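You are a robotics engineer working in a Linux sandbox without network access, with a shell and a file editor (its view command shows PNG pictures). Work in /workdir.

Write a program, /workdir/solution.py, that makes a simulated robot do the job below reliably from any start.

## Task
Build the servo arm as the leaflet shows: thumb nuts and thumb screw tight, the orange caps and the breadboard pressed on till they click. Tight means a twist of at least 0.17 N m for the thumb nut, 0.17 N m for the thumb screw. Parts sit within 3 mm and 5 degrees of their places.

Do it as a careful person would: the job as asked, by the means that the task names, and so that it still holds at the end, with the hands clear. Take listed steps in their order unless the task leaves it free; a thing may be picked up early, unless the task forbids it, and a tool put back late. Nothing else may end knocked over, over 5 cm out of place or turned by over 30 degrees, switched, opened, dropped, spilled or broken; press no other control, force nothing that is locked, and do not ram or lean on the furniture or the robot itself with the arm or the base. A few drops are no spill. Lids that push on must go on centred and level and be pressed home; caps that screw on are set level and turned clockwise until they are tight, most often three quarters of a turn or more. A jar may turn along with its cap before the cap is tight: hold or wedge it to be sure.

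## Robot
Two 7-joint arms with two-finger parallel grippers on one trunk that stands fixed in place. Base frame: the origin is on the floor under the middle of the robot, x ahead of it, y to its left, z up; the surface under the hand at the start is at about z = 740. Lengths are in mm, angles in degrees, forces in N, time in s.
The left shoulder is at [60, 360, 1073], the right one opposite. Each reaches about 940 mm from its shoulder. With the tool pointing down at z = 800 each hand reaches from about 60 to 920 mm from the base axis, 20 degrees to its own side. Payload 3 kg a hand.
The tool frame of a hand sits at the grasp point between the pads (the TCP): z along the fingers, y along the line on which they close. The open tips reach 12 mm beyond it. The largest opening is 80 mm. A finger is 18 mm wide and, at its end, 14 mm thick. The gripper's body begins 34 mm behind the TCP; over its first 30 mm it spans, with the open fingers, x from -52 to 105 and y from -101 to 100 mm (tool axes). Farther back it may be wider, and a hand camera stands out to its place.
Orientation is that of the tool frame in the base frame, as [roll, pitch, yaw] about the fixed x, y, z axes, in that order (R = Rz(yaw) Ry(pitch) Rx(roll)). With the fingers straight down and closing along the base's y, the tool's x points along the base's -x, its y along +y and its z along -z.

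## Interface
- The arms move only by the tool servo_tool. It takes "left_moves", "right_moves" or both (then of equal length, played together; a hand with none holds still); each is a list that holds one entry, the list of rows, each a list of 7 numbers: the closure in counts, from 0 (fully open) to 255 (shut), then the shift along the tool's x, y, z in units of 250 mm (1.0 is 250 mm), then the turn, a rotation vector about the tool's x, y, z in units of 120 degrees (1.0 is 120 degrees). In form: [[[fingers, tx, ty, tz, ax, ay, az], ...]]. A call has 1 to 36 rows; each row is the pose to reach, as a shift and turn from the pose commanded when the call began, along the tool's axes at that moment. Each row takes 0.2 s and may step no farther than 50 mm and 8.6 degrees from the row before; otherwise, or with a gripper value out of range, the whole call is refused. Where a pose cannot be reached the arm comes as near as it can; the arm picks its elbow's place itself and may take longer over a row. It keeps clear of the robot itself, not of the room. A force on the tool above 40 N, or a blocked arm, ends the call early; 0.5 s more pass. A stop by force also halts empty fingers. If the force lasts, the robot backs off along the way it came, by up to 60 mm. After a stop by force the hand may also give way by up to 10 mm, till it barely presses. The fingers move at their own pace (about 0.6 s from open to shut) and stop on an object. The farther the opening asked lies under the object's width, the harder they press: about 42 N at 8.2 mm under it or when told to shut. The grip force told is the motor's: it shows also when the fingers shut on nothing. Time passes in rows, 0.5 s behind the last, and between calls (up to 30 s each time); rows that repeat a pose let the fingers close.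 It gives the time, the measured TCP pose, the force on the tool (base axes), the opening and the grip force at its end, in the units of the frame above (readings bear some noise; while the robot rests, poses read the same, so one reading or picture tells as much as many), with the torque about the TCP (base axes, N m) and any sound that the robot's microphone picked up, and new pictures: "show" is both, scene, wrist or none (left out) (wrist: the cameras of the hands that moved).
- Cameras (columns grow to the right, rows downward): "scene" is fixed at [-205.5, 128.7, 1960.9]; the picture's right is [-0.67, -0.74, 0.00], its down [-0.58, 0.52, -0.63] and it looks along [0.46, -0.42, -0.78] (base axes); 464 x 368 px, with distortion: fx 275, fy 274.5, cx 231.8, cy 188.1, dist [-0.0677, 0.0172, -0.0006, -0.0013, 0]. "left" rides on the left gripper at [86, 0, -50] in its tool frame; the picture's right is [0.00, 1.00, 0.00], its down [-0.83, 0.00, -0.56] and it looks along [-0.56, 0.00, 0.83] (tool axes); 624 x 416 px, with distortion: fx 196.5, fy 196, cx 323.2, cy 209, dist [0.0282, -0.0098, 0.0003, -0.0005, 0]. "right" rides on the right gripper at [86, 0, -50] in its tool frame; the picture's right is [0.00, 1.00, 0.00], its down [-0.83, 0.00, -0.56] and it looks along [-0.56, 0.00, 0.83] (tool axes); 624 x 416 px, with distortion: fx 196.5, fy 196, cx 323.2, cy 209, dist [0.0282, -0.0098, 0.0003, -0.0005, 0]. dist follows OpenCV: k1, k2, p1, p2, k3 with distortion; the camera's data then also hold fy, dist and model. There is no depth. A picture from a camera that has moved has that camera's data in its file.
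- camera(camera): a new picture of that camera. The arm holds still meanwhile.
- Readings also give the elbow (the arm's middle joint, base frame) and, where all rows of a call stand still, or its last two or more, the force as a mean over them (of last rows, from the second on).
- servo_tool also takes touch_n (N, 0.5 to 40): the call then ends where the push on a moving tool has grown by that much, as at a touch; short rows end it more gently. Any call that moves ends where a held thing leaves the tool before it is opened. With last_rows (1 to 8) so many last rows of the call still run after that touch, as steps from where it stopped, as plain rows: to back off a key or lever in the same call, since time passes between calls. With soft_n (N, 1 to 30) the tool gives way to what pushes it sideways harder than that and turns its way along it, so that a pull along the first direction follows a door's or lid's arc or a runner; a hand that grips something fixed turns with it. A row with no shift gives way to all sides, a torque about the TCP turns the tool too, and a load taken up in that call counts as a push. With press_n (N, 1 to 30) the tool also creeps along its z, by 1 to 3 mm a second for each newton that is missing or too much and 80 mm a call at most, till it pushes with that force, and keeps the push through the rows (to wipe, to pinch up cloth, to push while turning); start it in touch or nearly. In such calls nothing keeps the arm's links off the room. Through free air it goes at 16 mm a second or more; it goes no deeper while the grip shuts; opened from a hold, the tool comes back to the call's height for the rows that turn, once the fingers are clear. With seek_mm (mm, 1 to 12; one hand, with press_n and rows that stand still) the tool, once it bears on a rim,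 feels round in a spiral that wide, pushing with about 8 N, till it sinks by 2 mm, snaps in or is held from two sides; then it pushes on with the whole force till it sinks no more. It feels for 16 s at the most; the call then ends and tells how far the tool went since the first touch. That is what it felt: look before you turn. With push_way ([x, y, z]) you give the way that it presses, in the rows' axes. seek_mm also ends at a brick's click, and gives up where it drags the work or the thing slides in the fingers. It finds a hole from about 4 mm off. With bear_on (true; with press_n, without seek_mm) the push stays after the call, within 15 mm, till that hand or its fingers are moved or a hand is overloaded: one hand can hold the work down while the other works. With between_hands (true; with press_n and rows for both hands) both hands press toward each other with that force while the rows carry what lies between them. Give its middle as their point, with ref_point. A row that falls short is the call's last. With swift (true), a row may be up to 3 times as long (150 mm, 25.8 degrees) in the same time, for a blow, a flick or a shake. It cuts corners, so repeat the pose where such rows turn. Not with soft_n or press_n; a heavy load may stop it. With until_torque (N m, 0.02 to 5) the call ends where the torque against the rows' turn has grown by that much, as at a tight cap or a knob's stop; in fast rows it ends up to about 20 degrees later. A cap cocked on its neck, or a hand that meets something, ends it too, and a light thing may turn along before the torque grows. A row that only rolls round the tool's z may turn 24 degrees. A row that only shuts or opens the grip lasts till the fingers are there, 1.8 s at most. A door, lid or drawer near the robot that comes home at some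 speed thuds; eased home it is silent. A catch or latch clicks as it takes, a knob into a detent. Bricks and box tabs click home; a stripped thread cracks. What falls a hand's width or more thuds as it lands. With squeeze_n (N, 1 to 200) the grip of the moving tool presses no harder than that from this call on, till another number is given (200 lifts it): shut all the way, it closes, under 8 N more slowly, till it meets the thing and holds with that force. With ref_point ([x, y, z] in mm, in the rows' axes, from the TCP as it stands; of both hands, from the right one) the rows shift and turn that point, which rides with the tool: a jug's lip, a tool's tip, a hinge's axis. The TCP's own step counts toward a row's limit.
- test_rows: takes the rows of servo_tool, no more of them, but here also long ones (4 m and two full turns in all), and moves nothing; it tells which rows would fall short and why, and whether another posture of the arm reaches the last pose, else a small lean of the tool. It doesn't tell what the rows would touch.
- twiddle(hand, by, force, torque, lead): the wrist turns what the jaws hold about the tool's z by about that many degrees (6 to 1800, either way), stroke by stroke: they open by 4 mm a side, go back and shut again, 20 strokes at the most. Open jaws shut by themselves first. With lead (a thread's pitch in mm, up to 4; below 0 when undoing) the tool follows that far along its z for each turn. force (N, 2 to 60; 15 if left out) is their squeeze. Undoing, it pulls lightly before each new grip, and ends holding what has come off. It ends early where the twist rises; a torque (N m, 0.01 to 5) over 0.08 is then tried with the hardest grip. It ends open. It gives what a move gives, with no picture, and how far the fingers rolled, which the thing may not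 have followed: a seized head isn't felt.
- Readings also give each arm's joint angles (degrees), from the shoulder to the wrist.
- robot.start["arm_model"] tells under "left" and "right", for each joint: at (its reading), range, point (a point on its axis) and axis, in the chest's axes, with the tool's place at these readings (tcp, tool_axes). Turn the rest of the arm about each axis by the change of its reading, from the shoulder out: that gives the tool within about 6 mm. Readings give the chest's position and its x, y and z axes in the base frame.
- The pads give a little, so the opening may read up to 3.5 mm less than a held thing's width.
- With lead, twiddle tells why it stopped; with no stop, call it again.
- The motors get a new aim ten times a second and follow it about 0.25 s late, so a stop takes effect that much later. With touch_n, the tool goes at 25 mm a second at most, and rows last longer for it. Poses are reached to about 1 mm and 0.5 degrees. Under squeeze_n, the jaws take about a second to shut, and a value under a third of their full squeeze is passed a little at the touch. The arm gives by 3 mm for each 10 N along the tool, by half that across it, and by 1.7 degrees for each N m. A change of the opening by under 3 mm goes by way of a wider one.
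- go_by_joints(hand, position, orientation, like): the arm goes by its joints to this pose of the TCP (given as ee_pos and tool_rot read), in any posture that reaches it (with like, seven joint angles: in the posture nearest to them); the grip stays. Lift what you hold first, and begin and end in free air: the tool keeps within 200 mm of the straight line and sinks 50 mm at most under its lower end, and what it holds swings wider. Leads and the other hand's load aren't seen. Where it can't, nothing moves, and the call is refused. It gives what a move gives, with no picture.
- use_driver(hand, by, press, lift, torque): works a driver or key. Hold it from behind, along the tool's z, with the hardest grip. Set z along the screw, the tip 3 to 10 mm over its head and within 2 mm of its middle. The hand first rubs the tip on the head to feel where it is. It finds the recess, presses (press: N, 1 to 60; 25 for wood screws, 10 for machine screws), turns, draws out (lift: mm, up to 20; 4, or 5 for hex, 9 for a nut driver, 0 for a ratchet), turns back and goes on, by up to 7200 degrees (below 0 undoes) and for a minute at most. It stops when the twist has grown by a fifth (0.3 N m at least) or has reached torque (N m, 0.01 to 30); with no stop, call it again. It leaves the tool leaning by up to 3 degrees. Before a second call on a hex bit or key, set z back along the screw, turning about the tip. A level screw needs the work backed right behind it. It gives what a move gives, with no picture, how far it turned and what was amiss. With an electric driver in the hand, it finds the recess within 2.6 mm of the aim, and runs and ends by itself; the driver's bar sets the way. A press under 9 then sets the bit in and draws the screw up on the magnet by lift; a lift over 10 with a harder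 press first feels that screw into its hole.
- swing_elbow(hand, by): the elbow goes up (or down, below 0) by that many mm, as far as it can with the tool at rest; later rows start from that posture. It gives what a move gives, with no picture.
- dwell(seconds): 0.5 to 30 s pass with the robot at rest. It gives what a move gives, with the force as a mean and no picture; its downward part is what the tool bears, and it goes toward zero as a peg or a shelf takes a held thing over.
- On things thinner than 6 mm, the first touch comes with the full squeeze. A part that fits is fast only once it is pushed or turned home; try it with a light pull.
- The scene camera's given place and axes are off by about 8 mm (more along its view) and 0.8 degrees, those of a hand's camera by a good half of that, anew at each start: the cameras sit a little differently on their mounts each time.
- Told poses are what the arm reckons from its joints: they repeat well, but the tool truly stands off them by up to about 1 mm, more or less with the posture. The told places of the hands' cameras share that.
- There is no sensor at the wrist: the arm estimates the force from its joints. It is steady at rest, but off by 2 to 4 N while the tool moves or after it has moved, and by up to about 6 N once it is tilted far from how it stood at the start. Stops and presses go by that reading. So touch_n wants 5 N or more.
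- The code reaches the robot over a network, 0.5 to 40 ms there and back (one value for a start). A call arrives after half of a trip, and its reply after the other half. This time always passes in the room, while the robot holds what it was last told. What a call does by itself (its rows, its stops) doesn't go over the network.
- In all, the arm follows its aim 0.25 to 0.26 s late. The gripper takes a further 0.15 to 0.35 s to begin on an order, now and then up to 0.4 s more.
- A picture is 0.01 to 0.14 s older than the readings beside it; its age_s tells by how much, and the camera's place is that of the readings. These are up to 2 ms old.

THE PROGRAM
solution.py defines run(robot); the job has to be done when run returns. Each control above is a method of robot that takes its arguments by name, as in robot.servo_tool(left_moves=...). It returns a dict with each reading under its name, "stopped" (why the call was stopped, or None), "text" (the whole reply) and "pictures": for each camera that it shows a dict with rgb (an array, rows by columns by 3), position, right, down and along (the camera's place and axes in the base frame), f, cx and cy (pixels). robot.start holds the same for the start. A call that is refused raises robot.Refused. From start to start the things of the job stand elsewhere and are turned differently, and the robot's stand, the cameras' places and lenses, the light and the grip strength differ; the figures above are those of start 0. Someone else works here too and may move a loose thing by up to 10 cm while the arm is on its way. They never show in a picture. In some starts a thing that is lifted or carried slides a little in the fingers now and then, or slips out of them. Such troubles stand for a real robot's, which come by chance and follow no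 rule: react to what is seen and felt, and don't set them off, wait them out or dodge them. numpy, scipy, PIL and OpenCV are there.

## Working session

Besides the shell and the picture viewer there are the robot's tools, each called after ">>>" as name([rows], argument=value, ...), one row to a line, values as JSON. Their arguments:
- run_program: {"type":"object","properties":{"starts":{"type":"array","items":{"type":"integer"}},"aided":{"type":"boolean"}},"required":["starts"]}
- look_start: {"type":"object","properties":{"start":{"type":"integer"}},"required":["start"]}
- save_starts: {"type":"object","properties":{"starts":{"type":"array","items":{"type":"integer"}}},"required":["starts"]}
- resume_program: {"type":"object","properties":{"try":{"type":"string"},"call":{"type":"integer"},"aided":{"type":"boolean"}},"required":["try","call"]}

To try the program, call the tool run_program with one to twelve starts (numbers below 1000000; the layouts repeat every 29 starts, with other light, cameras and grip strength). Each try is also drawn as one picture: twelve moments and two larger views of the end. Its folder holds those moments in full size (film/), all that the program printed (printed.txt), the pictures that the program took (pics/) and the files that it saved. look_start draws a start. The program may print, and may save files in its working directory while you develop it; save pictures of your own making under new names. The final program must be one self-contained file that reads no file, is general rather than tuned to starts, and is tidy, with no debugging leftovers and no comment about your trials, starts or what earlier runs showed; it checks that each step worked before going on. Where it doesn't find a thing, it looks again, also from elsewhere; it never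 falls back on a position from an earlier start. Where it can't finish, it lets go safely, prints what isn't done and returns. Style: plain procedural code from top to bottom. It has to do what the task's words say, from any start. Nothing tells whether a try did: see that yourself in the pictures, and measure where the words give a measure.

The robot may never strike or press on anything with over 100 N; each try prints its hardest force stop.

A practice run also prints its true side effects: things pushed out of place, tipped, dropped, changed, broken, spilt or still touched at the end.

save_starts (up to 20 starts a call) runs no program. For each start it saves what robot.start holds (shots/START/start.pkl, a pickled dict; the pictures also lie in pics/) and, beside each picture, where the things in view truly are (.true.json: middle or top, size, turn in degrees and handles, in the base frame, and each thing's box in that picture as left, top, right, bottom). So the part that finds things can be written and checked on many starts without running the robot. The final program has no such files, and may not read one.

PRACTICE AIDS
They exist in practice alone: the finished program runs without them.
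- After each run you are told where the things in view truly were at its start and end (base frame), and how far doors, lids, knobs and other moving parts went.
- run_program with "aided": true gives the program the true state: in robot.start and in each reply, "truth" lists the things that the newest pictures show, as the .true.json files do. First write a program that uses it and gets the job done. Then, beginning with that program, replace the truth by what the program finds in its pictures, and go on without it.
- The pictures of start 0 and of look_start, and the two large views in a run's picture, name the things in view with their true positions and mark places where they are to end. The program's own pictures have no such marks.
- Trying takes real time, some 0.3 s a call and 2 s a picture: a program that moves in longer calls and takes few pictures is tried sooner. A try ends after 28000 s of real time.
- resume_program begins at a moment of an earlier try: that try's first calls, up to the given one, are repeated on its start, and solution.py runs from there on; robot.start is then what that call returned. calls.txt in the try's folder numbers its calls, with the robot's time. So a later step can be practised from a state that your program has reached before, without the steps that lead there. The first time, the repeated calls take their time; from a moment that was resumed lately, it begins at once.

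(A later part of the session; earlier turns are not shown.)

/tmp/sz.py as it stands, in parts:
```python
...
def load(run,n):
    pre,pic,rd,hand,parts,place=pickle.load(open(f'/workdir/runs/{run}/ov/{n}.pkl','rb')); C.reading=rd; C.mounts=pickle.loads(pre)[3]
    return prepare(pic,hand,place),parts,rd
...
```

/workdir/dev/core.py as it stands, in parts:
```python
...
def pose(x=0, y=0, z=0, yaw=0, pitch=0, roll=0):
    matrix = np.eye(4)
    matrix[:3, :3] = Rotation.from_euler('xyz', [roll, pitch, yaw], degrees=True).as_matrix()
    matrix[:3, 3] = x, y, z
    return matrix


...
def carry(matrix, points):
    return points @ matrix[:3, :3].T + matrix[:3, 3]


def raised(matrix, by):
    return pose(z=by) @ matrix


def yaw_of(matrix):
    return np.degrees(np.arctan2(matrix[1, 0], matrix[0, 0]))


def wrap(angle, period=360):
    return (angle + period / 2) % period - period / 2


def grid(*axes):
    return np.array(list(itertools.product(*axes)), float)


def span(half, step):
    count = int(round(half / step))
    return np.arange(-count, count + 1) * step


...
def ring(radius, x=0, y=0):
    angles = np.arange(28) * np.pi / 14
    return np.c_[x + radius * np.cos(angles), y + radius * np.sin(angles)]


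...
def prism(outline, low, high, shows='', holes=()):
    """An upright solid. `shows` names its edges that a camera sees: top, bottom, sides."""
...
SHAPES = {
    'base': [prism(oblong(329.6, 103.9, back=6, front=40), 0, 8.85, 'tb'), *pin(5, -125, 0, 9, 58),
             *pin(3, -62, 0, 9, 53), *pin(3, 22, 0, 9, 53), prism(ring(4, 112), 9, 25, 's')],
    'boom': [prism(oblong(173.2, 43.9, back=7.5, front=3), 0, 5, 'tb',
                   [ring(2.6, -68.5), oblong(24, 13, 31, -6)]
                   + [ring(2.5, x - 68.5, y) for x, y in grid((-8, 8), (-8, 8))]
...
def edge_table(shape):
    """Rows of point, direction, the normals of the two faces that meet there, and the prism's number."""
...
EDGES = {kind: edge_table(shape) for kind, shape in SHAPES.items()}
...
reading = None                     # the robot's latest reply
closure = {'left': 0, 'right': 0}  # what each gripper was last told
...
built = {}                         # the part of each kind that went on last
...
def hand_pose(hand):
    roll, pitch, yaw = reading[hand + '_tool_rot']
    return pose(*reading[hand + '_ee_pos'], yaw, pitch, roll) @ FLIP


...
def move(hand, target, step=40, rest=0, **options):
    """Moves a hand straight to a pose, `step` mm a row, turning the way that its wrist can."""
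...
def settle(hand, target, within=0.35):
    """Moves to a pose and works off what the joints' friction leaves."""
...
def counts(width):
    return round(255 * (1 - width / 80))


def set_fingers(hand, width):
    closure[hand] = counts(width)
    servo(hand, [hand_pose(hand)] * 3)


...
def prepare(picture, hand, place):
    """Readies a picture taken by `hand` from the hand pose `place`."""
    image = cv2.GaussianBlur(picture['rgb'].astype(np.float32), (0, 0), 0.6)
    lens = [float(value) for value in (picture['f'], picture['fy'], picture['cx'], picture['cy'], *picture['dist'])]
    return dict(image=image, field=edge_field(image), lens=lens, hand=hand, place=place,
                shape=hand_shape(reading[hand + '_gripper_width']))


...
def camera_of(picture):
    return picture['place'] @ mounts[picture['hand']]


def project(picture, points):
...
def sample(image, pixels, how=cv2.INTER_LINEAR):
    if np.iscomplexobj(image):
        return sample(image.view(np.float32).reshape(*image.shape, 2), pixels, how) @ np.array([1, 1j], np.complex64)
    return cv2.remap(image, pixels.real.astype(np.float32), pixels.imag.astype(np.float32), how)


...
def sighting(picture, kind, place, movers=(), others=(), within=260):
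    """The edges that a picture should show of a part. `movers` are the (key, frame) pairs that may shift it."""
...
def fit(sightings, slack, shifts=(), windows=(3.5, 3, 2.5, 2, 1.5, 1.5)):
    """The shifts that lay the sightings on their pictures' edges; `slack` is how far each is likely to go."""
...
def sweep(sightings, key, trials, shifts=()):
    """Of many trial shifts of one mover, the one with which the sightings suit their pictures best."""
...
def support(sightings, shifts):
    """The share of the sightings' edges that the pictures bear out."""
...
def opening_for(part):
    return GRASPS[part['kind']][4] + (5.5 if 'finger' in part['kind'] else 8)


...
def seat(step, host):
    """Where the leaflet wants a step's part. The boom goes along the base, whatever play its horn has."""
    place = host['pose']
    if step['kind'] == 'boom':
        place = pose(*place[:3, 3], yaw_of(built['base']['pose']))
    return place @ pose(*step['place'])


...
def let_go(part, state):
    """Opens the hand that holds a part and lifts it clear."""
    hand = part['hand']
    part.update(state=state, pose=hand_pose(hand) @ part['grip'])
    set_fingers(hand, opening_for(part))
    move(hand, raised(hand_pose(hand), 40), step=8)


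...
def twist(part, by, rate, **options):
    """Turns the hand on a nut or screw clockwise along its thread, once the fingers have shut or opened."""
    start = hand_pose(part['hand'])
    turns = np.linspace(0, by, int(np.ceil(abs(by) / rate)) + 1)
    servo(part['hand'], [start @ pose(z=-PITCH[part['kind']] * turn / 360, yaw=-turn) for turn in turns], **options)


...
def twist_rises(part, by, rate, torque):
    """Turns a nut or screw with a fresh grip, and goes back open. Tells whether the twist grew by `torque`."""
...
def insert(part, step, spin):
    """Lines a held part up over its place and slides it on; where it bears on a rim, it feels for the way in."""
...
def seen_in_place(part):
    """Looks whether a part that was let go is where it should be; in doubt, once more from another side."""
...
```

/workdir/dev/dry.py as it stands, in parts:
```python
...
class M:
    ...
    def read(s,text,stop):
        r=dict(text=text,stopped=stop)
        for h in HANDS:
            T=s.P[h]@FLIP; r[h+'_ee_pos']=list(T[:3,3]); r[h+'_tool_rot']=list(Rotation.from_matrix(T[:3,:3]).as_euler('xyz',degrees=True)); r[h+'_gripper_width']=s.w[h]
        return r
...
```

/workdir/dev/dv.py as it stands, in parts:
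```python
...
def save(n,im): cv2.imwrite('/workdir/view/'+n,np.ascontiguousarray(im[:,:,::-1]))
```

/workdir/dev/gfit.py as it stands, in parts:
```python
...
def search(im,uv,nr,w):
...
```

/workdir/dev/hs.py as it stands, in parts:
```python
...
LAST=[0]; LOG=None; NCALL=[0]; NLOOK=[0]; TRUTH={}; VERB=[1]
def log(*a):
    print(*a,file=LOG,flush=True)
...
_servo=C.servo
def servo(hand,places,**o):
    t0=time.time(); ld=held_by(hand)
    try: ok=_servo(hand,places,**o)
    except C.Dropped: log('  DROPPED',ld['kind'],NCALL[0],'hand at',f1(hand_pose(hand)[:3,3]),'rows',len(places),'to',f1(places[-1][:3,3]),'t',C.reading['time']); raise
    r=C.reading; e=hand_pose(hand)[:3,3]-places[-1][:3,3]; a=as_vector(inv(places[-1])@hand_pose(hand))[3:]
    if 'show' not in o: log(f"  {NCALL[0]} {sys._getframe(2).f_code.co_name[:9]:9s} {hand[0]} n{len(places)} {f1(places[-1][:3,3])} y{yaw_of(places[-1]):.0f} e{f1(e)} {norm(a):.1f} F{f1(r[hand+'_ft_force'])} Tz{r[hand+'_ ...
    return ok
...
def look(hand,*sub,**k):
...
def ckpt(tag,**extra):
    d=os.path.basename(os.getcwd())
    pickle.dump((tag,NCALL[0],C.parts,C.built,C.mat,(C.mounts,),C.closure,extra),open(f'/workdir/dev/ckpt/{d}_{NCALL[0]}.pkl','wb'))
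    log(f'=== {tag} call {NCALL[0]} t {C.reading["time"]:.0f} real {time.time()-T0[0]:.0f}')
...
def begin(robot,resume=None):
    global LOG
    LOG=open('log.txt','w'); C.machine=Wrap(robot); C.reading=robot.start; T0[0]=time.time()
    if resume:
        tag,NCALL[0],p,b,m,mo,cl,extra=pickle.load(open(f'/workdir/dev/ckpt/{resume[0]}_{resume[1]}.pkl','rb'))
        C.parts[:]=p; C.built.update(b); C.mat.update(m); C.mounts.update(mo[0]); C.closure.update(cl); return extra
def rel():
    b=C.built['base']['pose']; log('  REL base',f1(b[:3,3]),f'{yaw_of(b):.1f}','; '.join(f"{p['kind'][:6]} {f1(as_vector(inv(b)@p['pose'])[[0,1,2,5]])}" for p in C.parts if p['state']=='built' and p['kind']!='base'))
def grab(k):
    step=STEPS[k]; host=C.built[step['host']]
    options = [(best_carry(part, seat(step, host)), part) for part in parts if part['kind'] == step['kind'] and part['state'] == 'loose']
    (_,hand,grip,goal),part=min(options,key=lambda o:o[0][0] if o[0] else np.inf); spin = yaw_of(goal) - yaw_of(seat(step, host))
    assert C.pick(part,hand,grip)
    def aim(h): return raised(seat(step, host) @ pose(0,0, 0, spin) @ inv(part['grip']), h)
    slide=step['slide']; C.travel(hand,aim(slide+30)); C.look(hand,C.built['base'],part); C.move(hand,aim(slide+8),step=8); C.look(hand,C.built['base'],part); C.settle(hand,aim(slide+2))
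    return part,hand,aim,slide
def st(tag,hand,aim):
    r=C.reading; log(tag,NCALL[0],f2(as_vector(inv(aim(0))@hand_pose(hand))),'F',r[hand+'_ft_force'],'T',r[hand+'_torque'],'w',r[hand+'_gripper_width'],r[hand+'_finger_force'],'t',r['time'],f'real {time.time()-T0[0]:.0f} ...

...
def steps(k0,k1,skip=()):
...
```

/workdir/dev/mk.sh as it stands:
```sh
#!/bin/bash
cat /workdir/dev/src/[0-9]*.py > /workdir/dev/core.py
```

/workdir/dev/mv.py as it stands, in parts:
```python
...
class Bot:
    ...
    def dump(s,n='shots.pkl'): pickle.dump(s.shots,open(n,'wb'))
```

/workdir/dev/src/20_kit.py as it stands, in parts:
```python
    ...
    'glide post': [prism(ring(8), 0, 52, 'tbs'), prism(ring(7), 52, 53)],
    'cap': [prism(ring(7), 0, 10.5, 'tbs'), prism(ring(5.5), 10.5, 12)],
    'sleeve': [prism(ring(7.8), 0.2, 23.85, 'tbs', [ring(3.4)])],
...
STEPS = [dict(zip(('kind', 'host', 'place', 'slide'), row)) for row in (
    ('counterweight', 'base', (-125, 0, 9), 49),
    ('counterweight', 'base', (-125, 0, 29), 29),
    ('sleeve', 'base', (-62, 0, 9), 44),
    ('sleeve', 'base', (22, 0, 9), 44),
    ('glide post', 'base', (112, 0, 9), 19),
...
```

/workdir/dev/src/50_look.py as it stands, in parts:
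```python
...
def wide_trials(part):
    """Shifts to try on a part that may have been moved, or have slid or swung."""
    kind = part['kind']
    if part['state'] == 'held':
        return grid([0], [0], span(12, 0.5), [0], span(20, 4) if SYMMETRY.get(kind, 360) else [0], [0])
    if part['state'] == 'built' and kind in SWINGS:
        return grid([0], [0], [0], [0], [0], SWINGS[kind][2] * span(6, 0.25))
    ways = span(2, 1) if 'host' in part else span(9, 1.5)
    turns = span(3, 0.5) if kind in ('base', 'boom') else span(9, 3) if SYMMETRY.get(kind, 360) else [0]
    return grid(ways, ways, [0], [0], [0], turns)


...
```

```bash
cd /workdir; cat > dev/nuts.py <<'E'
"""nuts.py RUN.. : per tightening, the strokes: rate/torque asked -> how far short it stopped, width"""
import sys,glob,re
for f in sorted(sum((glob.glob(f'/workdir/runs/{a}*/log.txt') for a in sys.argv[1:]),[])):
    o=[]
    for l in open(f):
        if 'thread_ca' in l and o: print('   ',' '.join(o)); o=[]
        m=re.search(r"twist_ris (\w) n(\d+) .*\] ([\d.]+) F.*Tz(\S+) w([\d.]+)/([\d.]+).*until_torque': ([\d.]+)",l)
        if m:
            if not o: o.append(f"{f.split('/')[-2][4:]} {m[1]} {m[6]}N")
            short=float(m[3]); o.append(f"{m[5][1:]}"+(f"<{short:.0f}>" if short>1.5 else '')+('' if m[7]=='0.2' else 's'))
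    print('   ',' '.join(o))
E
python3 dev/nuts.py 026 | cut -c1-260
```

```text
    start10 l 40.8N 3.6 3.6 3.6 3.6 3.6 3.6<96> 3.6s 3.6 3.6 3.6<148> 3.6<38>s 3.6<15> 3.6<13>
    start10 r 41.3N 4.1 4.1 4.1 4.1 4.0 3.8 3.8 3.8<7>s 3.7 3.8 3.8 3.8 3.8 3.8 3.8 3.8<42> 3.6s 3.8<110> 3.8s 3.6 3.6 3.2<83> 3.6<13>s 3.4<15> 3.2<15>
    start10 r 41.1N 3.7 3.7 3.7 3.7 3.7 3.7<2> 3.7s 3.2 3.2<2> 3.2<34>s 3.2<14> 3.2<11>
    start11 l 43.5N 3.7 3.7 3.4 3.4 3.4 3.4 3.4 3.4 3.4<155> 3.4<31>s 3.4<8> 3.4<9>
    start11 r 44.2N 3.7 3.7 3.7 3.7 3.7<29> 3.7s 4.0 4.0 4.0 4.0 4.0 4.0 4.0 4.0 4.0 4.0 3.7 3.7 3.7<110> 3.4<31>s 3.4<6> 3.4<6>
    start11 r 44.4N 3.7 3.7<174> 3.4s 3.4 3.4 3.4 3.4 3.4 3.4 3.1<38> 3.1<12>s 3.4<14> 3.1<15>
    start13 l 25.2N 3.8 3.8 3.8 3.8 3.8 3.8 3.8 3.8<3> 3.8<18>s 4.0<15> 4.0<14>
    start13 r 25.2N 4.2 4.2 4.5 4.5 4.5 4.5 4.2 4.2 4.2 4.2 4.2 4.2 4.2 4.2 4.0 4.0 4.0 3.8<107> 3.8<29>s 3.8<4> 3.8<3>
    start13 r 25.3N 4.0 4.0 4.0 4.0 3.8 3.8 3.5 3.5 3.5<158> 3.5<22>s 3.0 3.0 3.2<147> 3.5s 3.2<125> 3.2<25>s 3.2 3.2 3.2 3.2<131> 3.2<20>s 3.0 3.2 3.5<156> 3.2<12>s 3.5<12> 3.5<14>
    
    start15 l 33.1N 3.7 3.7 3.7 3.6 3.6 3.6 3.6 3.6 3.7 3.8 3.8 4.0 4.0 4.1 3.6<74> 3.6s 4.1 4.1 4.1
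    start16 l 35.4N 3.7 3.5 3.5 3.7 3.7 3.7 3.7 3.7 3.7<140> 3.7<35>s 3.7<15> 3.7<14>
    start16 r 34.8N 4.2 4.2 4.2 4.2 4.2 4.0 4.0 3.8 3.8 3.8 3.8 3.7 3.7 3.7 3.5 3.5 3.5 3.7<101> 4.0<31>s 3.8<16> 3.8<15>
    start16 r 35.2N 3.8 3.8 3.8 3.8 3.7 3.7 3.7 3.7 3.4<166> 3.4<24>s 3.7<12> 3.4 3.4<143> 3.8<29>s 3.4<14> 3.4<14>
    start18 l 41.0N 3.7 3.7 3.4 3.4 3.4 3.4 3.4 3.4 3.7<158> 3.4<28>s 3.4<4> 3.4<3>
    start18 r 40.7N 4.0 3.7 3.7 3.7 3.7 4.0 4.0 4.0 3.7 3.4 3.4 3.7 4.0 4.0 4.0 3.7 3.4 3.4<6> 3.7<40>s 3.7<15> 3.4<15>
    start18 r 41.1N 3.7 3.7 3.7 3.7 3.7 3.7 3.7 3.4 3.4<163> 3.0<27>s 3.7<15> 3.0<3>
    start9 l 31.0N 3.8 3.8 3.8 3.8 3.8 3.8 3.8 3.8 3.8<156> 3.8<27>s 3.8<8> 3.8<6>
    start9 r 30.9N 4.2 4.2 4.2 4.2 4.2 4.2 4.2 4.2 4.2 4.2 4.2 4.2 4.2 4.2 4.2 3.8 3.8 3.8s 3.8<100> 3.4<20>s 3.8<13> 3.8<15>
    start9 r 31.4N 3.8 3.8 3.8 3.8 3.8 3.8 3.8 3.8 3.4<167> 3.4<20>s 3.8<15> 3.4 3.4<125> 3.4<33>s 3.4<10> 3.4<8>
```

```bash
cd /workdir; cat > dev/ins.py <<'E'
"""ins.py KIND RUN.. : events within the steps of a kind"""
import sys,glob,re
kind=sys.argv[1]
for f in sorted(sum((glob.glob(f'/workdir/runs/{a}*/log.txt') for a in sys.argv[2:]),[])):
    o=[]; prev=''
    for l in list(open(f))+['=== '+kind+'? call']:
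        m=re.match(r'=== (.*) call',l)
        if m and m[1]!='presearch':
            if kind in m[1] and o and (not m[1].endswith('?') or 'DONE\n' not in open(f).readlines()) : print(f.split('/')[-2][4:],m[1],' '.join(o)[:400])
            o=[]; continue
        m=re.match(r"  (\d+) (\w+) +\w n(\d+) \[(.*?)\] y(\S+) e\[(.*?)\] \S+ F\[(.*?)\].* w[\d.]+/([\d.]+) t\S+ \S+ ?(.*)",l)
        if not m: continue
        ez=float(m[6].split()[2]); held=float(m[8])>5
        if 'seek' in m[9]: o.append(f'seek{ez:.1f}')
        elif held and 'touch_n' in m[9]: o.append(f"T{re.search(r'[0-9]+',m[9])[0]}:{ez:.1f}")
        elif held and m[2]=='move' and int(m[3]) in (4,5) and ez>1.2: o.append(f'@{m[1]}rim{ez:.1f}')
        elif m[2]=='let_go': o.append('|')
E
python3 dev/ins.py clamp 023 025 026 | grep -v '?' ; python3 dev/ins.py cap 026 025_start3| grep -v '?'; python3 dev/ins.py bread 026 | grep -v '?'; grep -h -B0 -A1 '=== pan servo' runs/02[356]*/log.txt | grep REL | grep -oE '(mount|pan se) \[[^]]*\]' | paste - - | tr '\n' ';' | cut -c1-1200
```

```text
start1 clamp T10:7.4 T10:1.5 |
start2 clamp @295rim1.3 T10:8.2 T10:1.3 |
start4 clamp T10:8.7 T10:9.2 T10:1.4 |
start3 clamp T10:-0.1 |
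start5 clamp T10:6.2 T10:0.2 |
start6 clamp T10:0.1 |
start10 clamp T10:7.7 T10:7.6 T10:7.5 T10:7.7 T8:0.3 | T10:7.7 T10:0.4 |
start11 clamp T10:0.6 |
start13 clamp T10:6.7 T10:6.5 T10:6.6 T10:0.5 |
start15 clamp T10:7.4 T10:0.2 |
start16 clamp T10:0.1 |
start18 clamp T10:0.4 |
start9 clamp T10:7.6 T10:7.7 T10:0.4 |
start3 cap T8:8.7 |
start3 cap T8:9.8 T13:11.8 |
start10 cap T8:10.6 T13:12.7 |
start10 cap T8:9.0 |
start11 cap T8:8.8 |
start11 cap T8:10.0 T13:12.1 |
start13 cap @644rim4.0 @652rim4.0 seek-1.2 @658rim4.2 seek-1.2 @668rim4.1 seek-1.1 T8:8.2 | @693rim4.0 @698rim5.2 seek-0.7 @708rim3.1 seek-0.6 @714rim1.9 seek-0.2 T8:9.1 | T8:9.1 |
start13 cap @798rim3.6 @807rim3.5 seek0.4 @813rim3.1 seek-0.6 @823rim1.5 seek-0.7 T8:14.4 |
start16 cap T8:10.7 T13:12.5 |
start16 cap T8:10.0 T13:11.9 |
start18 cap T8:7.2 |
start18 cap @665rim3.0 @670rim3.1 seek-0.7 @677rim3.4 seek0.4 T8:9.9 T13:11.8 |
start9 cap T8:9.2 |
start9 cap @752rim3.7 @757rim3.6 seek-1.1 @763rim3.8 seek-1.0 @769rim3.3 seek-1.0 T8:7.9 | T8:9.5 |
start10 breadboard T8:8.5 |
start11 breadboard T8:8.5 |
start13 breadboard T8:8.8 |
start16 breadboard T8:8.3 |
start18 breadboard T8:8.4 |
start9 breadboard T8:8.6 |
mount [-20.2 0.6 33.0 0.2]	pan se [-20.2 0.7 12.0 0.2];pan se [-20.2 1.7 11.9 -0.5]	mount [-20.3 0.6 32.9 -0.0];mount [-19.3 0.0 33.0 0.1]	pan se [-19.5 1.0 12.0 0.1];mount [-19.6 -0.3 32.9 0.0]	pan se [-20.7 0.7 11.9 0.6];mount [-20.4 0.5 32.9 0.1]	pan se [-20.2 1.3 11.9 0.4];mount [-20.3 -0.6 32.9 -0.0]	pan se [-20.0 -0.3 11.9 1.1];mount [-20.6 0.2 32.9 -0.3]	pan se [-20.9 0.4 11.9 -0.2];mount [-19.6 -0.7 33.0 -0.0]	pan se [-19.6 -0.6 12.0 -0.0];mount [-20.7 -0.0 32.9 -0.2]	pan se [-20.6 0.1 11.9 -0.2];mount [-20.5 0.8 32.9 -0.1]	pan se [-20.5 0.8 11.9 0.1];mount [-20.2 -0.5 32.9 0.2]	pan se [-20.5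 -0.4 11.9 0.3];mount [-19.9 -0.4 33.0 0.1]	pan se [-20.0 -0.3 12.0 0.2];mount [-20.4 0.6 32.9 -0.1]	pan se [-20.5 0.6 11.9 -0.2];mount [-20.2 -0.3 32.9 -0.3]	pan se [-20.3 0.4 11.9 0.1];mount [-20.2 -0.6 33.0 0.1]	pan se [-20.2 -0.6 12.0 0.0];
```

```bash
cd /workdir; cat dev/ov.py | head -40; grep -E 'LOOK (63[0-9]|64[0-9]|65[0-9]|66[0-9]) ' runs/026_start13/log.txt | sed -e 's/count:[0-9]*; //g' | cut -c1-260; python3 dev/ov.py 026_start13 637 639 -z
```

```text
import sys,glob; sys.path.insert(0,'/workdir/dev')
from dv import *
def one(run,n,s=3,box=(190,130,450,330),dots=True):
    pre,pic,rd,hand,parts,place=pickle.load(open(f'/workdir/runs/{run}/ov/{n}.pkl','rb')); C.reading=rd; C.mounts=pickle.loads(pre)[3]
    p=prepare(pic,hand,place); S=[sighting(p,q['kind'],q['pose'],[],[o for o in parts if o is not q],230) for q in parts] if dots else []
    im=overlay(p,S,{},s,box,1.15).copy(); cv2.putText(im,str(n),(5,20),0,.7,(255,255,0),2); return im
if __name__=='__main__':
    run=sys.argv[1]; a=sys.argv[2:]; dots='-n' not in a; wide='-w' in a; zoom='-z' in a; a=[x for x in a if x[0]!='-']
    kw=dict(s=2,box=(120,60,520,340)) if wide else dict(s=5,box=(245,185,400,315)) if zoom else {}
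    I=[one(run,n,dots=dots,**kw) for n in a]; I+=[I[0]*0]*(len(I)%2)
    save('m.png',np.vstack([np.hstack(I[k:k+2]) for k in range(0,len(I),2)]))
  LOOK 632 dz-0.15 mat748.9 base:86; boom:89; glide:74; SUB cap 0.91 d[-0.2 -0.1 0.0] 1.9s
  LOOK 639 dz-0.19 mat748.7 SUB base 0.61 d[-0.0 0.1 0.0]; SUB boom 0.69 d[-0.1 0.2 0.2]; clamp:94; mount:26; right:65; left :72; cover:71; claw :54; thumb:58; glide:82; HELD cap 0.50 d[-0.0 -0.1 8.5] r[-0.1 0.0 0.0]; T-base[-0.3 -1.2 -0.2]-0; T-boom[0.2 -0.5 
  LOOK 641 dz-0.08 mat748.6 SUB base 0.61 d[-0.3 -0.2 0.1]; SUB boom 0.65 d[-0.3 -0.1 0.1]; clamp:55; mount:40; right:58; left :72; cover:72; claw :52; thumb:64; glide:86; HELD cap 0.50 d[-0.0 0.0 0.2] r[0.0 0.0 -0.0]; sleev:69; T-base[-0.5 -0.9 -0.3]-0; T-boo
  LOOK 647 dz0.12 mat748.8 SUB base 0.65 d[0.1 0.3 -0.1]; SUB boom 0.66 d[0.0 0.3 -0.1]; clamp:58; mount:24; right:55; left :73; cover:70; claw :43; thumb:61; glide:90; HELD cap 0.40 d[-0.0 0.0 0.0] r[-0.0 0.0 0.0]; sleev:63; T-base[-0.2 -1.0 -0.2]-0; T-boom[-
  LOOK 656 dz-0.19 mat748.6 SUB base 0.70 d[0.3 0.1 0.1]; SUB boom 0.67 d[0.2 0.2 0.1]; clamp:58; mount:38; right:44; left :66; cover:62; claw :43; thumb:59; glide:88; HELD cap 0.51 d[-0.0 -0.0 0.0] r[-0.1 0.0 0.0]; sleev:61; T-base[-0.1 -1.2 -0.4]-0; T-boom[-
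  LOOK 662 dz-0.02 mat748.6 SUB base 0.67 d[-0.3 0.1 0.0]; SUB boom 0.67 d[-0.3 0.3 0.2]; clamp:69; mount:26; right:19; left :30; cover:47; claw :36; thumb:61; glide:90; HELD cap 0.46 d[-0.0 0.0 -0.0] r[-0.0 0.0 0.0]; sleev:71; T-base[-0.1 -1.0 -0.4]-0; T-boomTraceback (most recent call last):
  File "/workdir/dev/ov.py", line 10, in <module>
    I=[one(run,n,dots=dots,**kw) for n in a]; I+=[I[0]*0]*(len(I)%2)
       ~~~^^^^^^^^^^^^^^^^^^^^^^
  File "/workdir/dev/ov.py", line 4, in one
    pre,pic,rd,hand,parts,place=pickle.load(open(f'/workdir/runs/{run}/ov/{n}.pkl','rb')); C.reading=rd; C.mounts=pickle.loads(pre)[3]
                                            ~~~~^^^^^^^^^^^^^^^^^^^^^^^^^^^^^^^^^^^^^^^^
FileNotFoundError: [Errno 2] No such file or directory: '/workdir/runs/026_start13/ov/637.pkl'
```

```bash
cd /workdir; python3 dev/ov.py 026_start13 639 641 -z; cp view/m.png view/m1.png; python3 dev/ov.py 026_start13 639 641 -z -n; python3 -c "
import cv2,numpy as np
cv2.imwrite('/workdir/view/m.png',cv2.resize(np.vstack([cv2.imread('/workdir/view/m1.png'),cv2.imread('/workdir/view/m.png')]),None,fx=.8,fy=.8,interpolation=cv2.INTER_AREA))"
```

```text
(no output)
```

View /workdir/view/m.png

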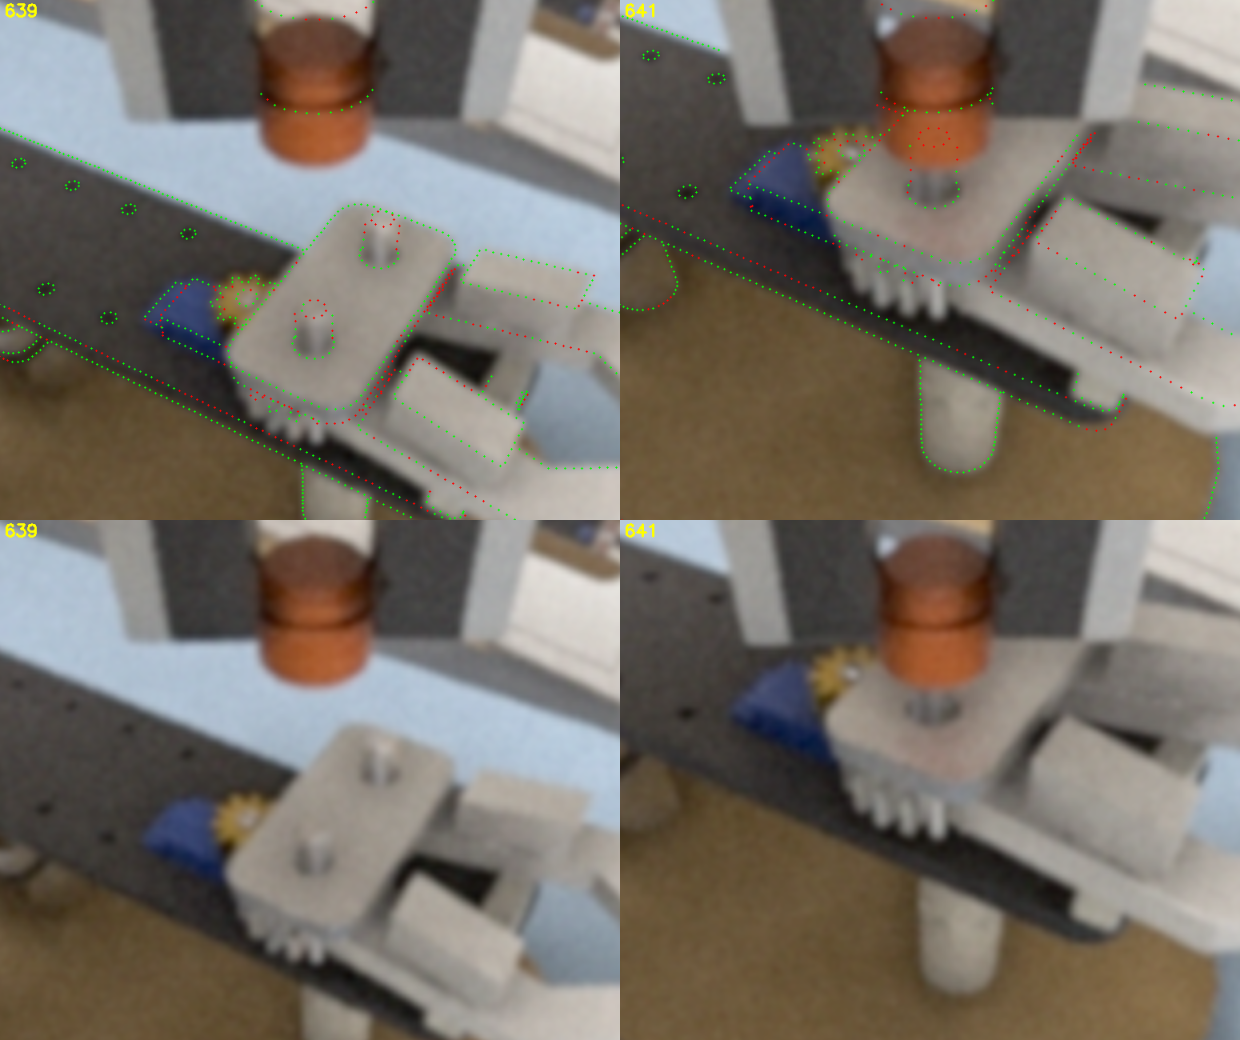

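```bash
cd /workdir; cat dev/relook.py | head -30; cat > /tmp/cap.py <<'E'
import sys; sys.path.insert(0,'/workdir/dev')
from dv import *
import re
I=[]
for run,n in (('026_start13',639),('026_start18',657),('026_start9',747),('026_start13',632),('026_start16',None),('026_start10',None)):
    if n is None: n=int([re.search(r'LOOK (\d+)',l)[1] for l in open(f'/workdir/runs/{run}/log.txt') if 'HELD cap' in l][0])
    pre,pic,rd,hand,parts,place=pickle.load(open(f'/workdir/runs/{run}/ov/{n}.pkl','rb')); C.reading=rd; P,_,_,C.mounts,sub=pickle.loads(pre)
    p=prepare(pic,hand,place); cap=P[sub[-1]]; T=place@cap['grip'] if cap['state']=='held' else parts[sub[-1]]['pose']
    c=project(p,carry(T,np.array([[0,0,6.]])))[0]; s=10; x0,y0=int(c.real-20),int(c.imag-26)
    im=cv2.resize(np.clip(pic['rgb'][y0:y0+52,x0:x0+40]*1.5,0,255).astype(np.uint8),None,fx=s,fy=s,interpolation=cv2.INTER_CUBIC).copy()
    for r,z,col in ((7,0,(0,255,0)),(7,8.5,(0,255,255)),(7,10.5,(255,255,0)),(5.5,12,(255,255,255))):
        for q in project(p,carry(T,np.c_[ring(r),np.full(28,z)])): cv2.circle(im,(int((q.real-x0+.5)*s),int((q.imag-y0+.5)*s)),1,col,-1)
    I.append(im)
save('m.png',np.vstack([np.hstack(I[:3]),np.hstack(I[3:])]))
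E
python3 /tmp/cap.py
```

```text
"""re-run look offline on saved ov pickles"""
import sys; sys.path.insert(0,'/workdir/dev')
import hs; from hs import *
hs.LOG=sys.stdout
def relook(run,n):
    pre,pic,rd,hand,parts,place=pickle.load(open(f'/workdir/runs/{run}/ov/{n}.pkl','rb'))
    P,B,M,MO,sub=pickle.loads(pre); C.parts[:]=P; C.built.clear(); C.built.update(B); C.mat.update(M); C.mounts.update(MO); C.reading=rd
    LAST[0]=dict(rd,pictures={hand:pic}); NCALL[0]=int(n)
    C.take_picture=lambda h: prepare(pic,h,place)
    os.chdir('/tmp'); return C.look(hand,*[P[k] for k in sub])
if __name__=='__main__':
    for n in sys.argv[2:]: relook(sys.argv[1],n)
```

View /workdir/view/m.png

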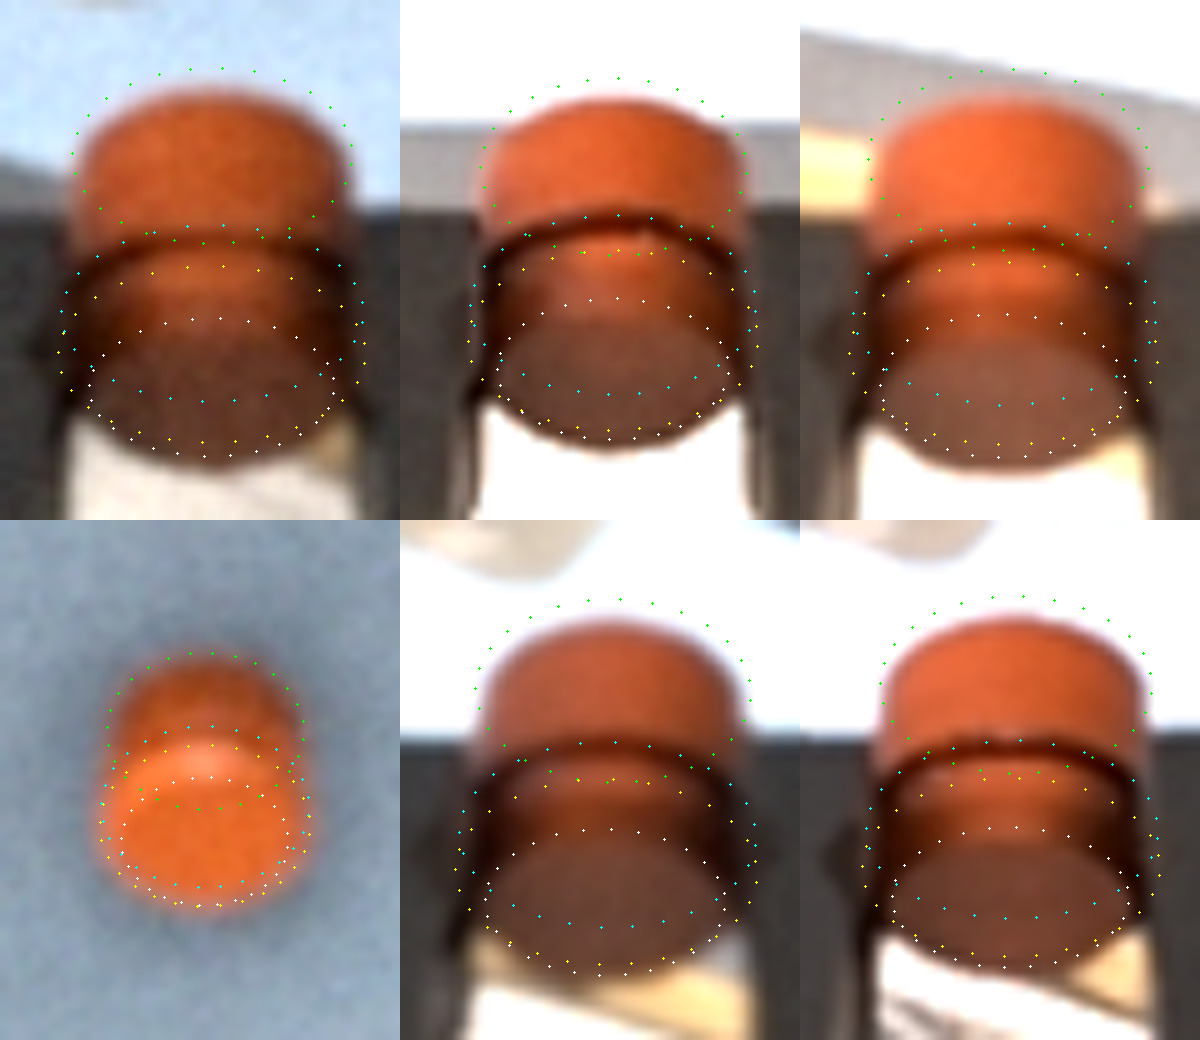

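```bash
cd /workdir; grep -rh -A12 'orange cap\|"name": "[a-z ]*cap"' shots/*/*.json shots/*/pics/*.json start0/pics/*.json 2>/dev/null | tr -d ' \n' | cut -c1-400; echo; cat > /tmp/cap2.py <<'E'
import sys,glob; sys.path.insert(0,'/workdir/dev')
from dv import *
import re
held=[];loose_=[]
for d in sorted(glob.glob('/workdir/runs/02[356]_start*')):
    L=[l for l in open(d+'/log.txt') if 'LOOK' in l]
    for a,b in zip(L,L[1:]):
        if 'SUB cap' in a and 'HELD cap' in b and 'SUB boom' not in a:
            for l,out in ((a,loose_),(b,held)):
                n=re.search(r'LOOK (\d+)',l)[1]
                pre,pic,rd,hand,parts,place=pickle.load(open(f'{d}/ov/{n}.pkl','rb')); C.reading=rd; P,_,_,MO,sub=pickle.loads(pre)
                p=prepare(pic,hand,place); cap=P[sub[-1]]; T=place@cap['grip'] if cap['state']=='held' else parts[sub[-1]]['pose']
                out.append((d[-11:],n,p,T,MO))
pickle.dump((held,loose_),open('/tmp/caps.pkl','wb'))
# mean picture in the cap's own frame (plane through the axis facing the camera)
I=[]
for grp in (held,loose_):
    acc=[]
    for d,n,p,T,MO in grp:
        C.mounts=MO; eye=carry(inv(T),camera_of(p)[:3,3]); u=np.r_[eye[:2],0]/norm(eye[:2]); v=np.cross([0,0,1],u)
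        a,z=np.meshgrid(np.arange(-11,11,.04),np.arange(26,-10,-.04)); acc.append(sample(p['image'],project(p,carry(T,a[...,None]*v+z[...,None]*[0,0,1])),cv2.INTER_CUBIC))
    k=eye[2]/norm(eye[:2]); print(len(acc),'slope',k,eye)
    im=np.clip(np.mean(acc,0)*1.3,0,255).astype(np.uint8).copy()
    for r,z,col in ((7,0,(0,255,0)),(7,9,(0,255,255)),(5.5,13,(255,255,255))):
        for x,y in ring(r):
            s=norm(eye[:2])/(norm(eye[:2])-x); cv2.circle(im,(int((y*s+11)/.04),int((26-(eye[2]+(z-eye[2])*s))/.04)),2,col,-1)
    I.append(im)
save('m.png',np.hstack(I))
E
python3 /tmp/cap2.py
```

```text
23 slope 0.7634167999574893 [-80.01 -19.77  62.92]
23 slope 1.357279514132504 [-81.42 -19.27 113.57]
```

View /workdir/view/m.png

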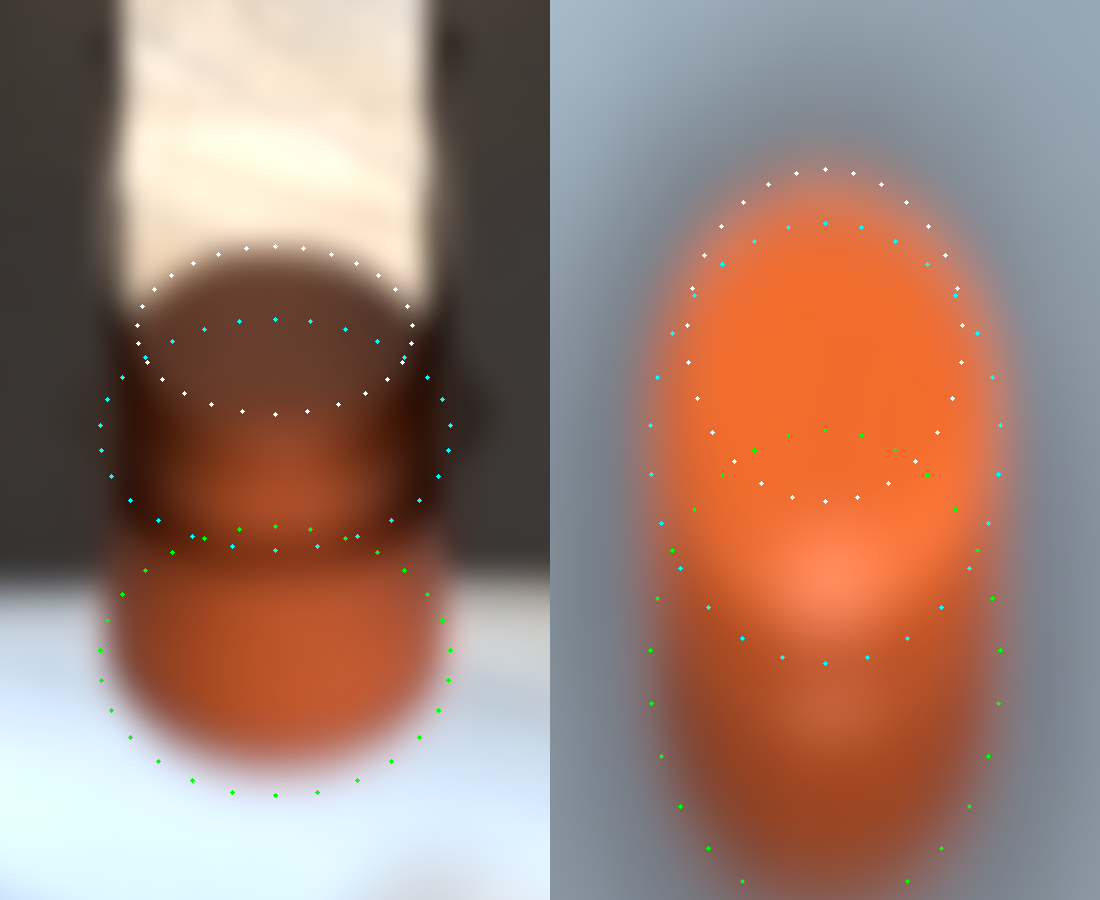

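```bash
cd /workdir; cat > /tmp/cap3.py <<'E'
import sys,glob; sys.path.insert(0,'/workdir/dev')
from dv import *
held,loose_=pickle.load(open('/tmp/caps.pkl','rb'))
V={'A':[prism(ring(7), 0, 10.5, 'tbs'), prism(ring(5.5), 10.5, 12)],
'B':[prism(ring(6.9), .9, 10.5, 'tbs'), prism(ring(5.5), 10.5, 13)],
'C':[prism(ring(6.9), .9, 9.3, 'tbs'), prism(ring(6.6), 9.3, 11.3), prism(ring(5.5), 11.3, 13,'t')],
'D':[prism(ring(6.9), .9, 8.6, 'tbs'), prism(ring(6.6), 8.6, 11.3), prism(ring(5.5), 11.3, 13,'t')],
'E':[prism(ring(6.9), .9, 11, 'bs'), prism(ring(5.6), 11, 13,'t')],
'F':[prism(ring(6.9), .9, 11, 'bs'), prism(ring(6.1), 11, 12.3,'t')],
'G':[prism(ring(6.9), .9, 11.3, 'tbs')],
'H':[prism(ring(6.9), .9, 9.5, 'bs'), prism(ring(6.5), 9.5, 11.8,'t')],
}
for name,sh in V.items():
    C.SHAPES['cap']=sh; C.EDGES['cap']=edge_table(sh); o=name
    for grp,slack in ((held,(0.3,0.3,0.3,1,1,0)),(loose_,(.7,.7,0,0,0,0))):
        R=[]
        for d,n,p,T,MO in grp:
            C.mounts=MO; S=[sighting(p,'cap',T,[('k',T)])]; sh_=fit(S,{'k':np.array(slack)}); s=support(S,sh_)
            fs=max(support(S,fit(S,{'k':np.array(slack)},{'k':np.array([0,0,z,0,0,0.])})) for z in (-9,-8,-7,-5,-4,4,5,7,8,9)) if grp is held else 0
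            eye=carry(inv(T),camera_of(p)[:3,3]); R.append((s,fs,s-fs,-sh_['k'][:2]@eye[:2]/norm(eye[:2]),sh_['k'][2]))
        R=np.array(R); o+=f"  sup {R[:,0].mean():.2f} min {R[:,0].min():.2f} false {R[:,1].mean():.2f} margin {R[:,2].min():.2f} dx {R[:,3].mean():.2f}+-{R[:,3].std():.2f} dz {R[:,4].mean():.2f} |"
    print(o)
E
python3 /tmp/cap3.py
```

```text
A  sup 0.30 min 0.14 false 0.44 margin -0.36 dx 0.05+-0.08 dz 0.05 |  sup 0.90 min 0.85 false 0.00 margin 0.85 dx -0.01+-0.02 dz -0.00 |
B  sup 0.41 min 0.19 false 0.45 margin -0.30 dx 0.02+-0.06 dz 0.02 |  sup 0.90 min 0.84 false 0.00 margin 0.84 dx -0.21+-0.04 dz -0.00 |
C  sup 0.54 min 0.41 false 0.36 margin 0.02 dx 0.04+-0.09 dz 0.02 |  sup 0.68 min 0.59 false 0.00 margin 0.59 dx -0.23+-0.04 dz -0.00 |
D  sup 0.60 min 0.31 false 0.36 margin -0.08 dx -0.03+-0.10 dz -0.06 |  sup 0.66 min 0.58 false 0.00 margin 0.58 dx -0.30+-0.06 dz -0.00 |
E  sup 0.57 min 0.33 false 0.40 margin -0.10 dx 0.01+-0.08 dz -0.02 |  sup 0.73 min 0.64 false 0.00 margin 0.64 dx -0.34+-0.04 dz -0.00 |
F  sup 0.46 min 0.38 false 0.47 margin -0.15 dx 0.08+-0.10 dz 0.09 |  sup 0.72 min 0.64 false 0.00 margin 0.64 dx -0.27+-0.06 dz -0.00 |
G  sup 0.50 min 0.22 false 0.40 margin -0.22 dx 0.08+-0.11 dz 0.09 |  sup 0.90 min 0.82 false 0.00 margin 0.82 dx -0.50+-0.03 dz -0.00 |
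H  sup 0.48 min 0.31 false 0.48 margin -0.18 dx 0.06+-0.10 dz 0.07 |  sup 0.72 min 0.67 false 0.00 margin 0.67 dx -0.43+-0.04 dz -0.00 |
```

```bash
cd /workdir; cat > /tmp/cap4.py <<'E'
exec(open('/tmp/cap3.py').read().split('for name,sh')[0])
V['I']=[prism(ring(6.9), .9, 10.5, 'tbs'), prism(ring(5.5), 10.5, 13,'t')]
V['J']=[prism(ring(7), .6, 10.5, 'tbs'), prism(ring(5.5), 10.5, 13)]
for name in 'ABCDIJ':
    sh=V[name]; C.SHAPES['cap']=sh; C.EDGES['cap']=edge_table(sh); R=[]
    for d,n,p,T,MO in held:
        C.mounts=MO; S=[sighting(p,'cap',T,[('k',T)])]; s=support(S,fit(S,{'k':np.array((0.3,0.3,0.3,1,1,0))}))
        tr=grid([0],[0],np.arange(-9,2.1,.5),[0],[0],[0]); o=fit(S,{'k':np.array((0.3,0.3,4.5,1,1,0))},{'k':sweep(S,'k',tr)}); R.append((s,support(S,o),o['k'][2]))
    print(name,f'{np.mean([r[0] for r in R]):.2f}',' '.join(f"{z:.1f}({b:.2f})" for a,b,z in R if b>a+.06))
E
python3 /tmp/cap4.py
```

```text
A 0.30 1.1(0.51) 1.0(0.52) 0.6(0.51) -9.2(0.51) 1.0(0.60) 1.7(0.52) 1.6(0.39) 1.2(0.52) 1.7(0.45) 1.0(0.58) -0.8(0.30) -0.4(0.36)
B 0.41 -0.7(0.47) 0.9(0.46) -0.4(0.37) -1.9(0.57)
C 0.54 -0.0(0.69) -0.8(0.68) -0.5(0.66) 0.5(0.62) 1.0(0.50) -0.4(0.66) 0.6(0.53) -0.4(0.68) 0.6(0.70)
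D 0.60 -0.8(0.60) -1.0(0.69) 0.6(0.64) -0.7(0.62) -1.3(0.59) -1.0(0.56)
I 0.47 -0.8(0.51) -1.0(0.46) -0.8(0.41) -0.6(0.45) -1.3(0.42)
J 0.41 -0.6(0.31) -1.9(0.51)
```

```bash
cd /workdir; python3 - <<'E'
p='dev/src/20_kit.py'; s=open(p).read()
s=s.replace("'cap': [prism(ring(7), 0, 10.5, 'tbs'), prism(ring(5.5), 10.5, 12)]","'cap': [prism(ring(7), 0.6, 10.5, 'tbs'), prism(ring(5.5), 10.5, 13)]")
open(p,'w').write(s)
p='dev/src/50_look.py'; s=open(p).read()
s=s.replace("grid([0], [0], span(12, 0.5), [0], span(20, 4)","grid([0], [0], span(6, 0.5) - 4, [0], span(20, 4)")
open(p,'w').write(s)
E
bash dev/mk.sh; grep '===' runs/026_start15/log.txt | tail -2; sed -n '241p' runs/026_start14/calls.txt
cat > solution.py <<'E'
import sys
sys.path.insert(0,'/workdir/dev')
from hs import *
def nut_truth():
    t=[t for t in (LAST[0].get('truth') or []) if 'nut' in t['name'] and 'centre' in t and t['centre'][2]>790]
    return [(x['centre'][2],x.get('yaw')) for x in t]
def measure(part,n,by,tag):
    hand=part['hand']; s=hand_pose(hand)
    for k in range(n):
        P=hand_pose(hand); P=pose(*s[:3,3],yaw_of(P)-by)
        _servo(hand,[P]*4,show='wrist'); r=C.reading
        log(tag,f"{wrap(yaw_of(s)-yaw_of(hand_pose(hand))):.1f} Tz {r[hand+'_torque'][2]:.2f} F {r[hand+'_ft_force']} w {r[hand+'_gripper_width']}",nut_truth())
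from hs import _servo
def tighten(part,place,sweep):
    hand=part['hand']; C.closure[hand]=counts(opening_for(part)); C.twist(part,-sweep,24); C.settle(hand,place)
    measure(part,6,5,'M open'); C.settle(hand,place)
    for k in range(8): C.twist_rises(part,sweep,24,3); C.settle(hand,place)
    C.closure[hand]=255; C.twist(part,40,20)
    measure(part,26,5,'M first')
    C.set_fingers(hand,opening_for(part)); C.move(hand,place); C.settle(hand,place); C.closure[hand]=255; C.servo(hand,[hand_pose(hand)]*4)
    measure(part,14,3,'M again')
    C.set_fingers(hand,opening_for(part)); C.move(hand,place)
    for th in (.1,.15,.2,.25,.3,.35):
        for rate in (4,): log('M stop',th,rate,C.twist_rises(part,40,rate,th),C.reading['time'])
    _servo(hand,[hand_pose(hand)],show='wrist'); log('M end',nut_truth())
C.tighten=tighten
def wiggle(hand,r,depth,turn):
    s=raised(hand_pose(hand),-depth)
    C.servo(hand,[s@pose(r*np.cos(a),r*np.sin(a),0,turn*np.sin(a/2)) for a in np.radians(np.arange(0,720,60))]+[s])
def run(robot):
    if robot.start['time']<366:
        begin(robot,('026_start14',241))
        part,hand,aim,slide=grab(7)
        for what in ('seek','w1','w2','w1','seek','w1'):
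            C.move(hand,aim(slide-3),step=2); C.move(hand,aim(-.6),step=5,rest=1,touch_n=10); st('C blocked?',hand,aim)
            if hand_pose(hand)[2,3]-aim(0)[2,3]>2:
                if what=='seek': C.servo(hand,[hand_pose(hand)]*2,press_n=8,seek_mm=2)
                else: wiggle(hand,*{'w1':(1.4,3,1),'w2':(2,4,2)}[what])
                st('C after '+what,hand,aim)
            C.move(hand,aim(slide+3),step=6); C.look(hand,C.built['base'],part); rel(); C.settle(hand,aim(slide+2))
        C.move(hand,aim(slide-3),step=2); C.move(hand,aim(-.6),step=5,rest=1,touch_n=10); st('C blocked?',hand,aim)
        if hand_pose(hand)[2,3]-aim(0)[2,3]>2: wiggle(hand,2,4,2); C.move(hand,aim(-.6),step=5,rest=1,touch_n=10); st('C last',hand,aim)
        C.let_go(part,'built'); part.update(host=C.built['base'],pose=seat(STEPS[7],C.built['base'])); C.seen_in_place(part); C.built['clamp']=part; ckpt('clamp',k=8)
        steps(8,9)
    else:
        steps(begin(robot,('026_start15',CK15))['k'],9)
E
echo "CK15=$(grep '=== clamp' runs/026_start15/log.txt | awk '{print $4}')" >> solution.py; tail -1 solution.py
```

```text
=== pan servo call 220 t 329 real 502
=== clamp call 253 t 372 real 551
241 361.9 s servo_tool
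CK15=253
```

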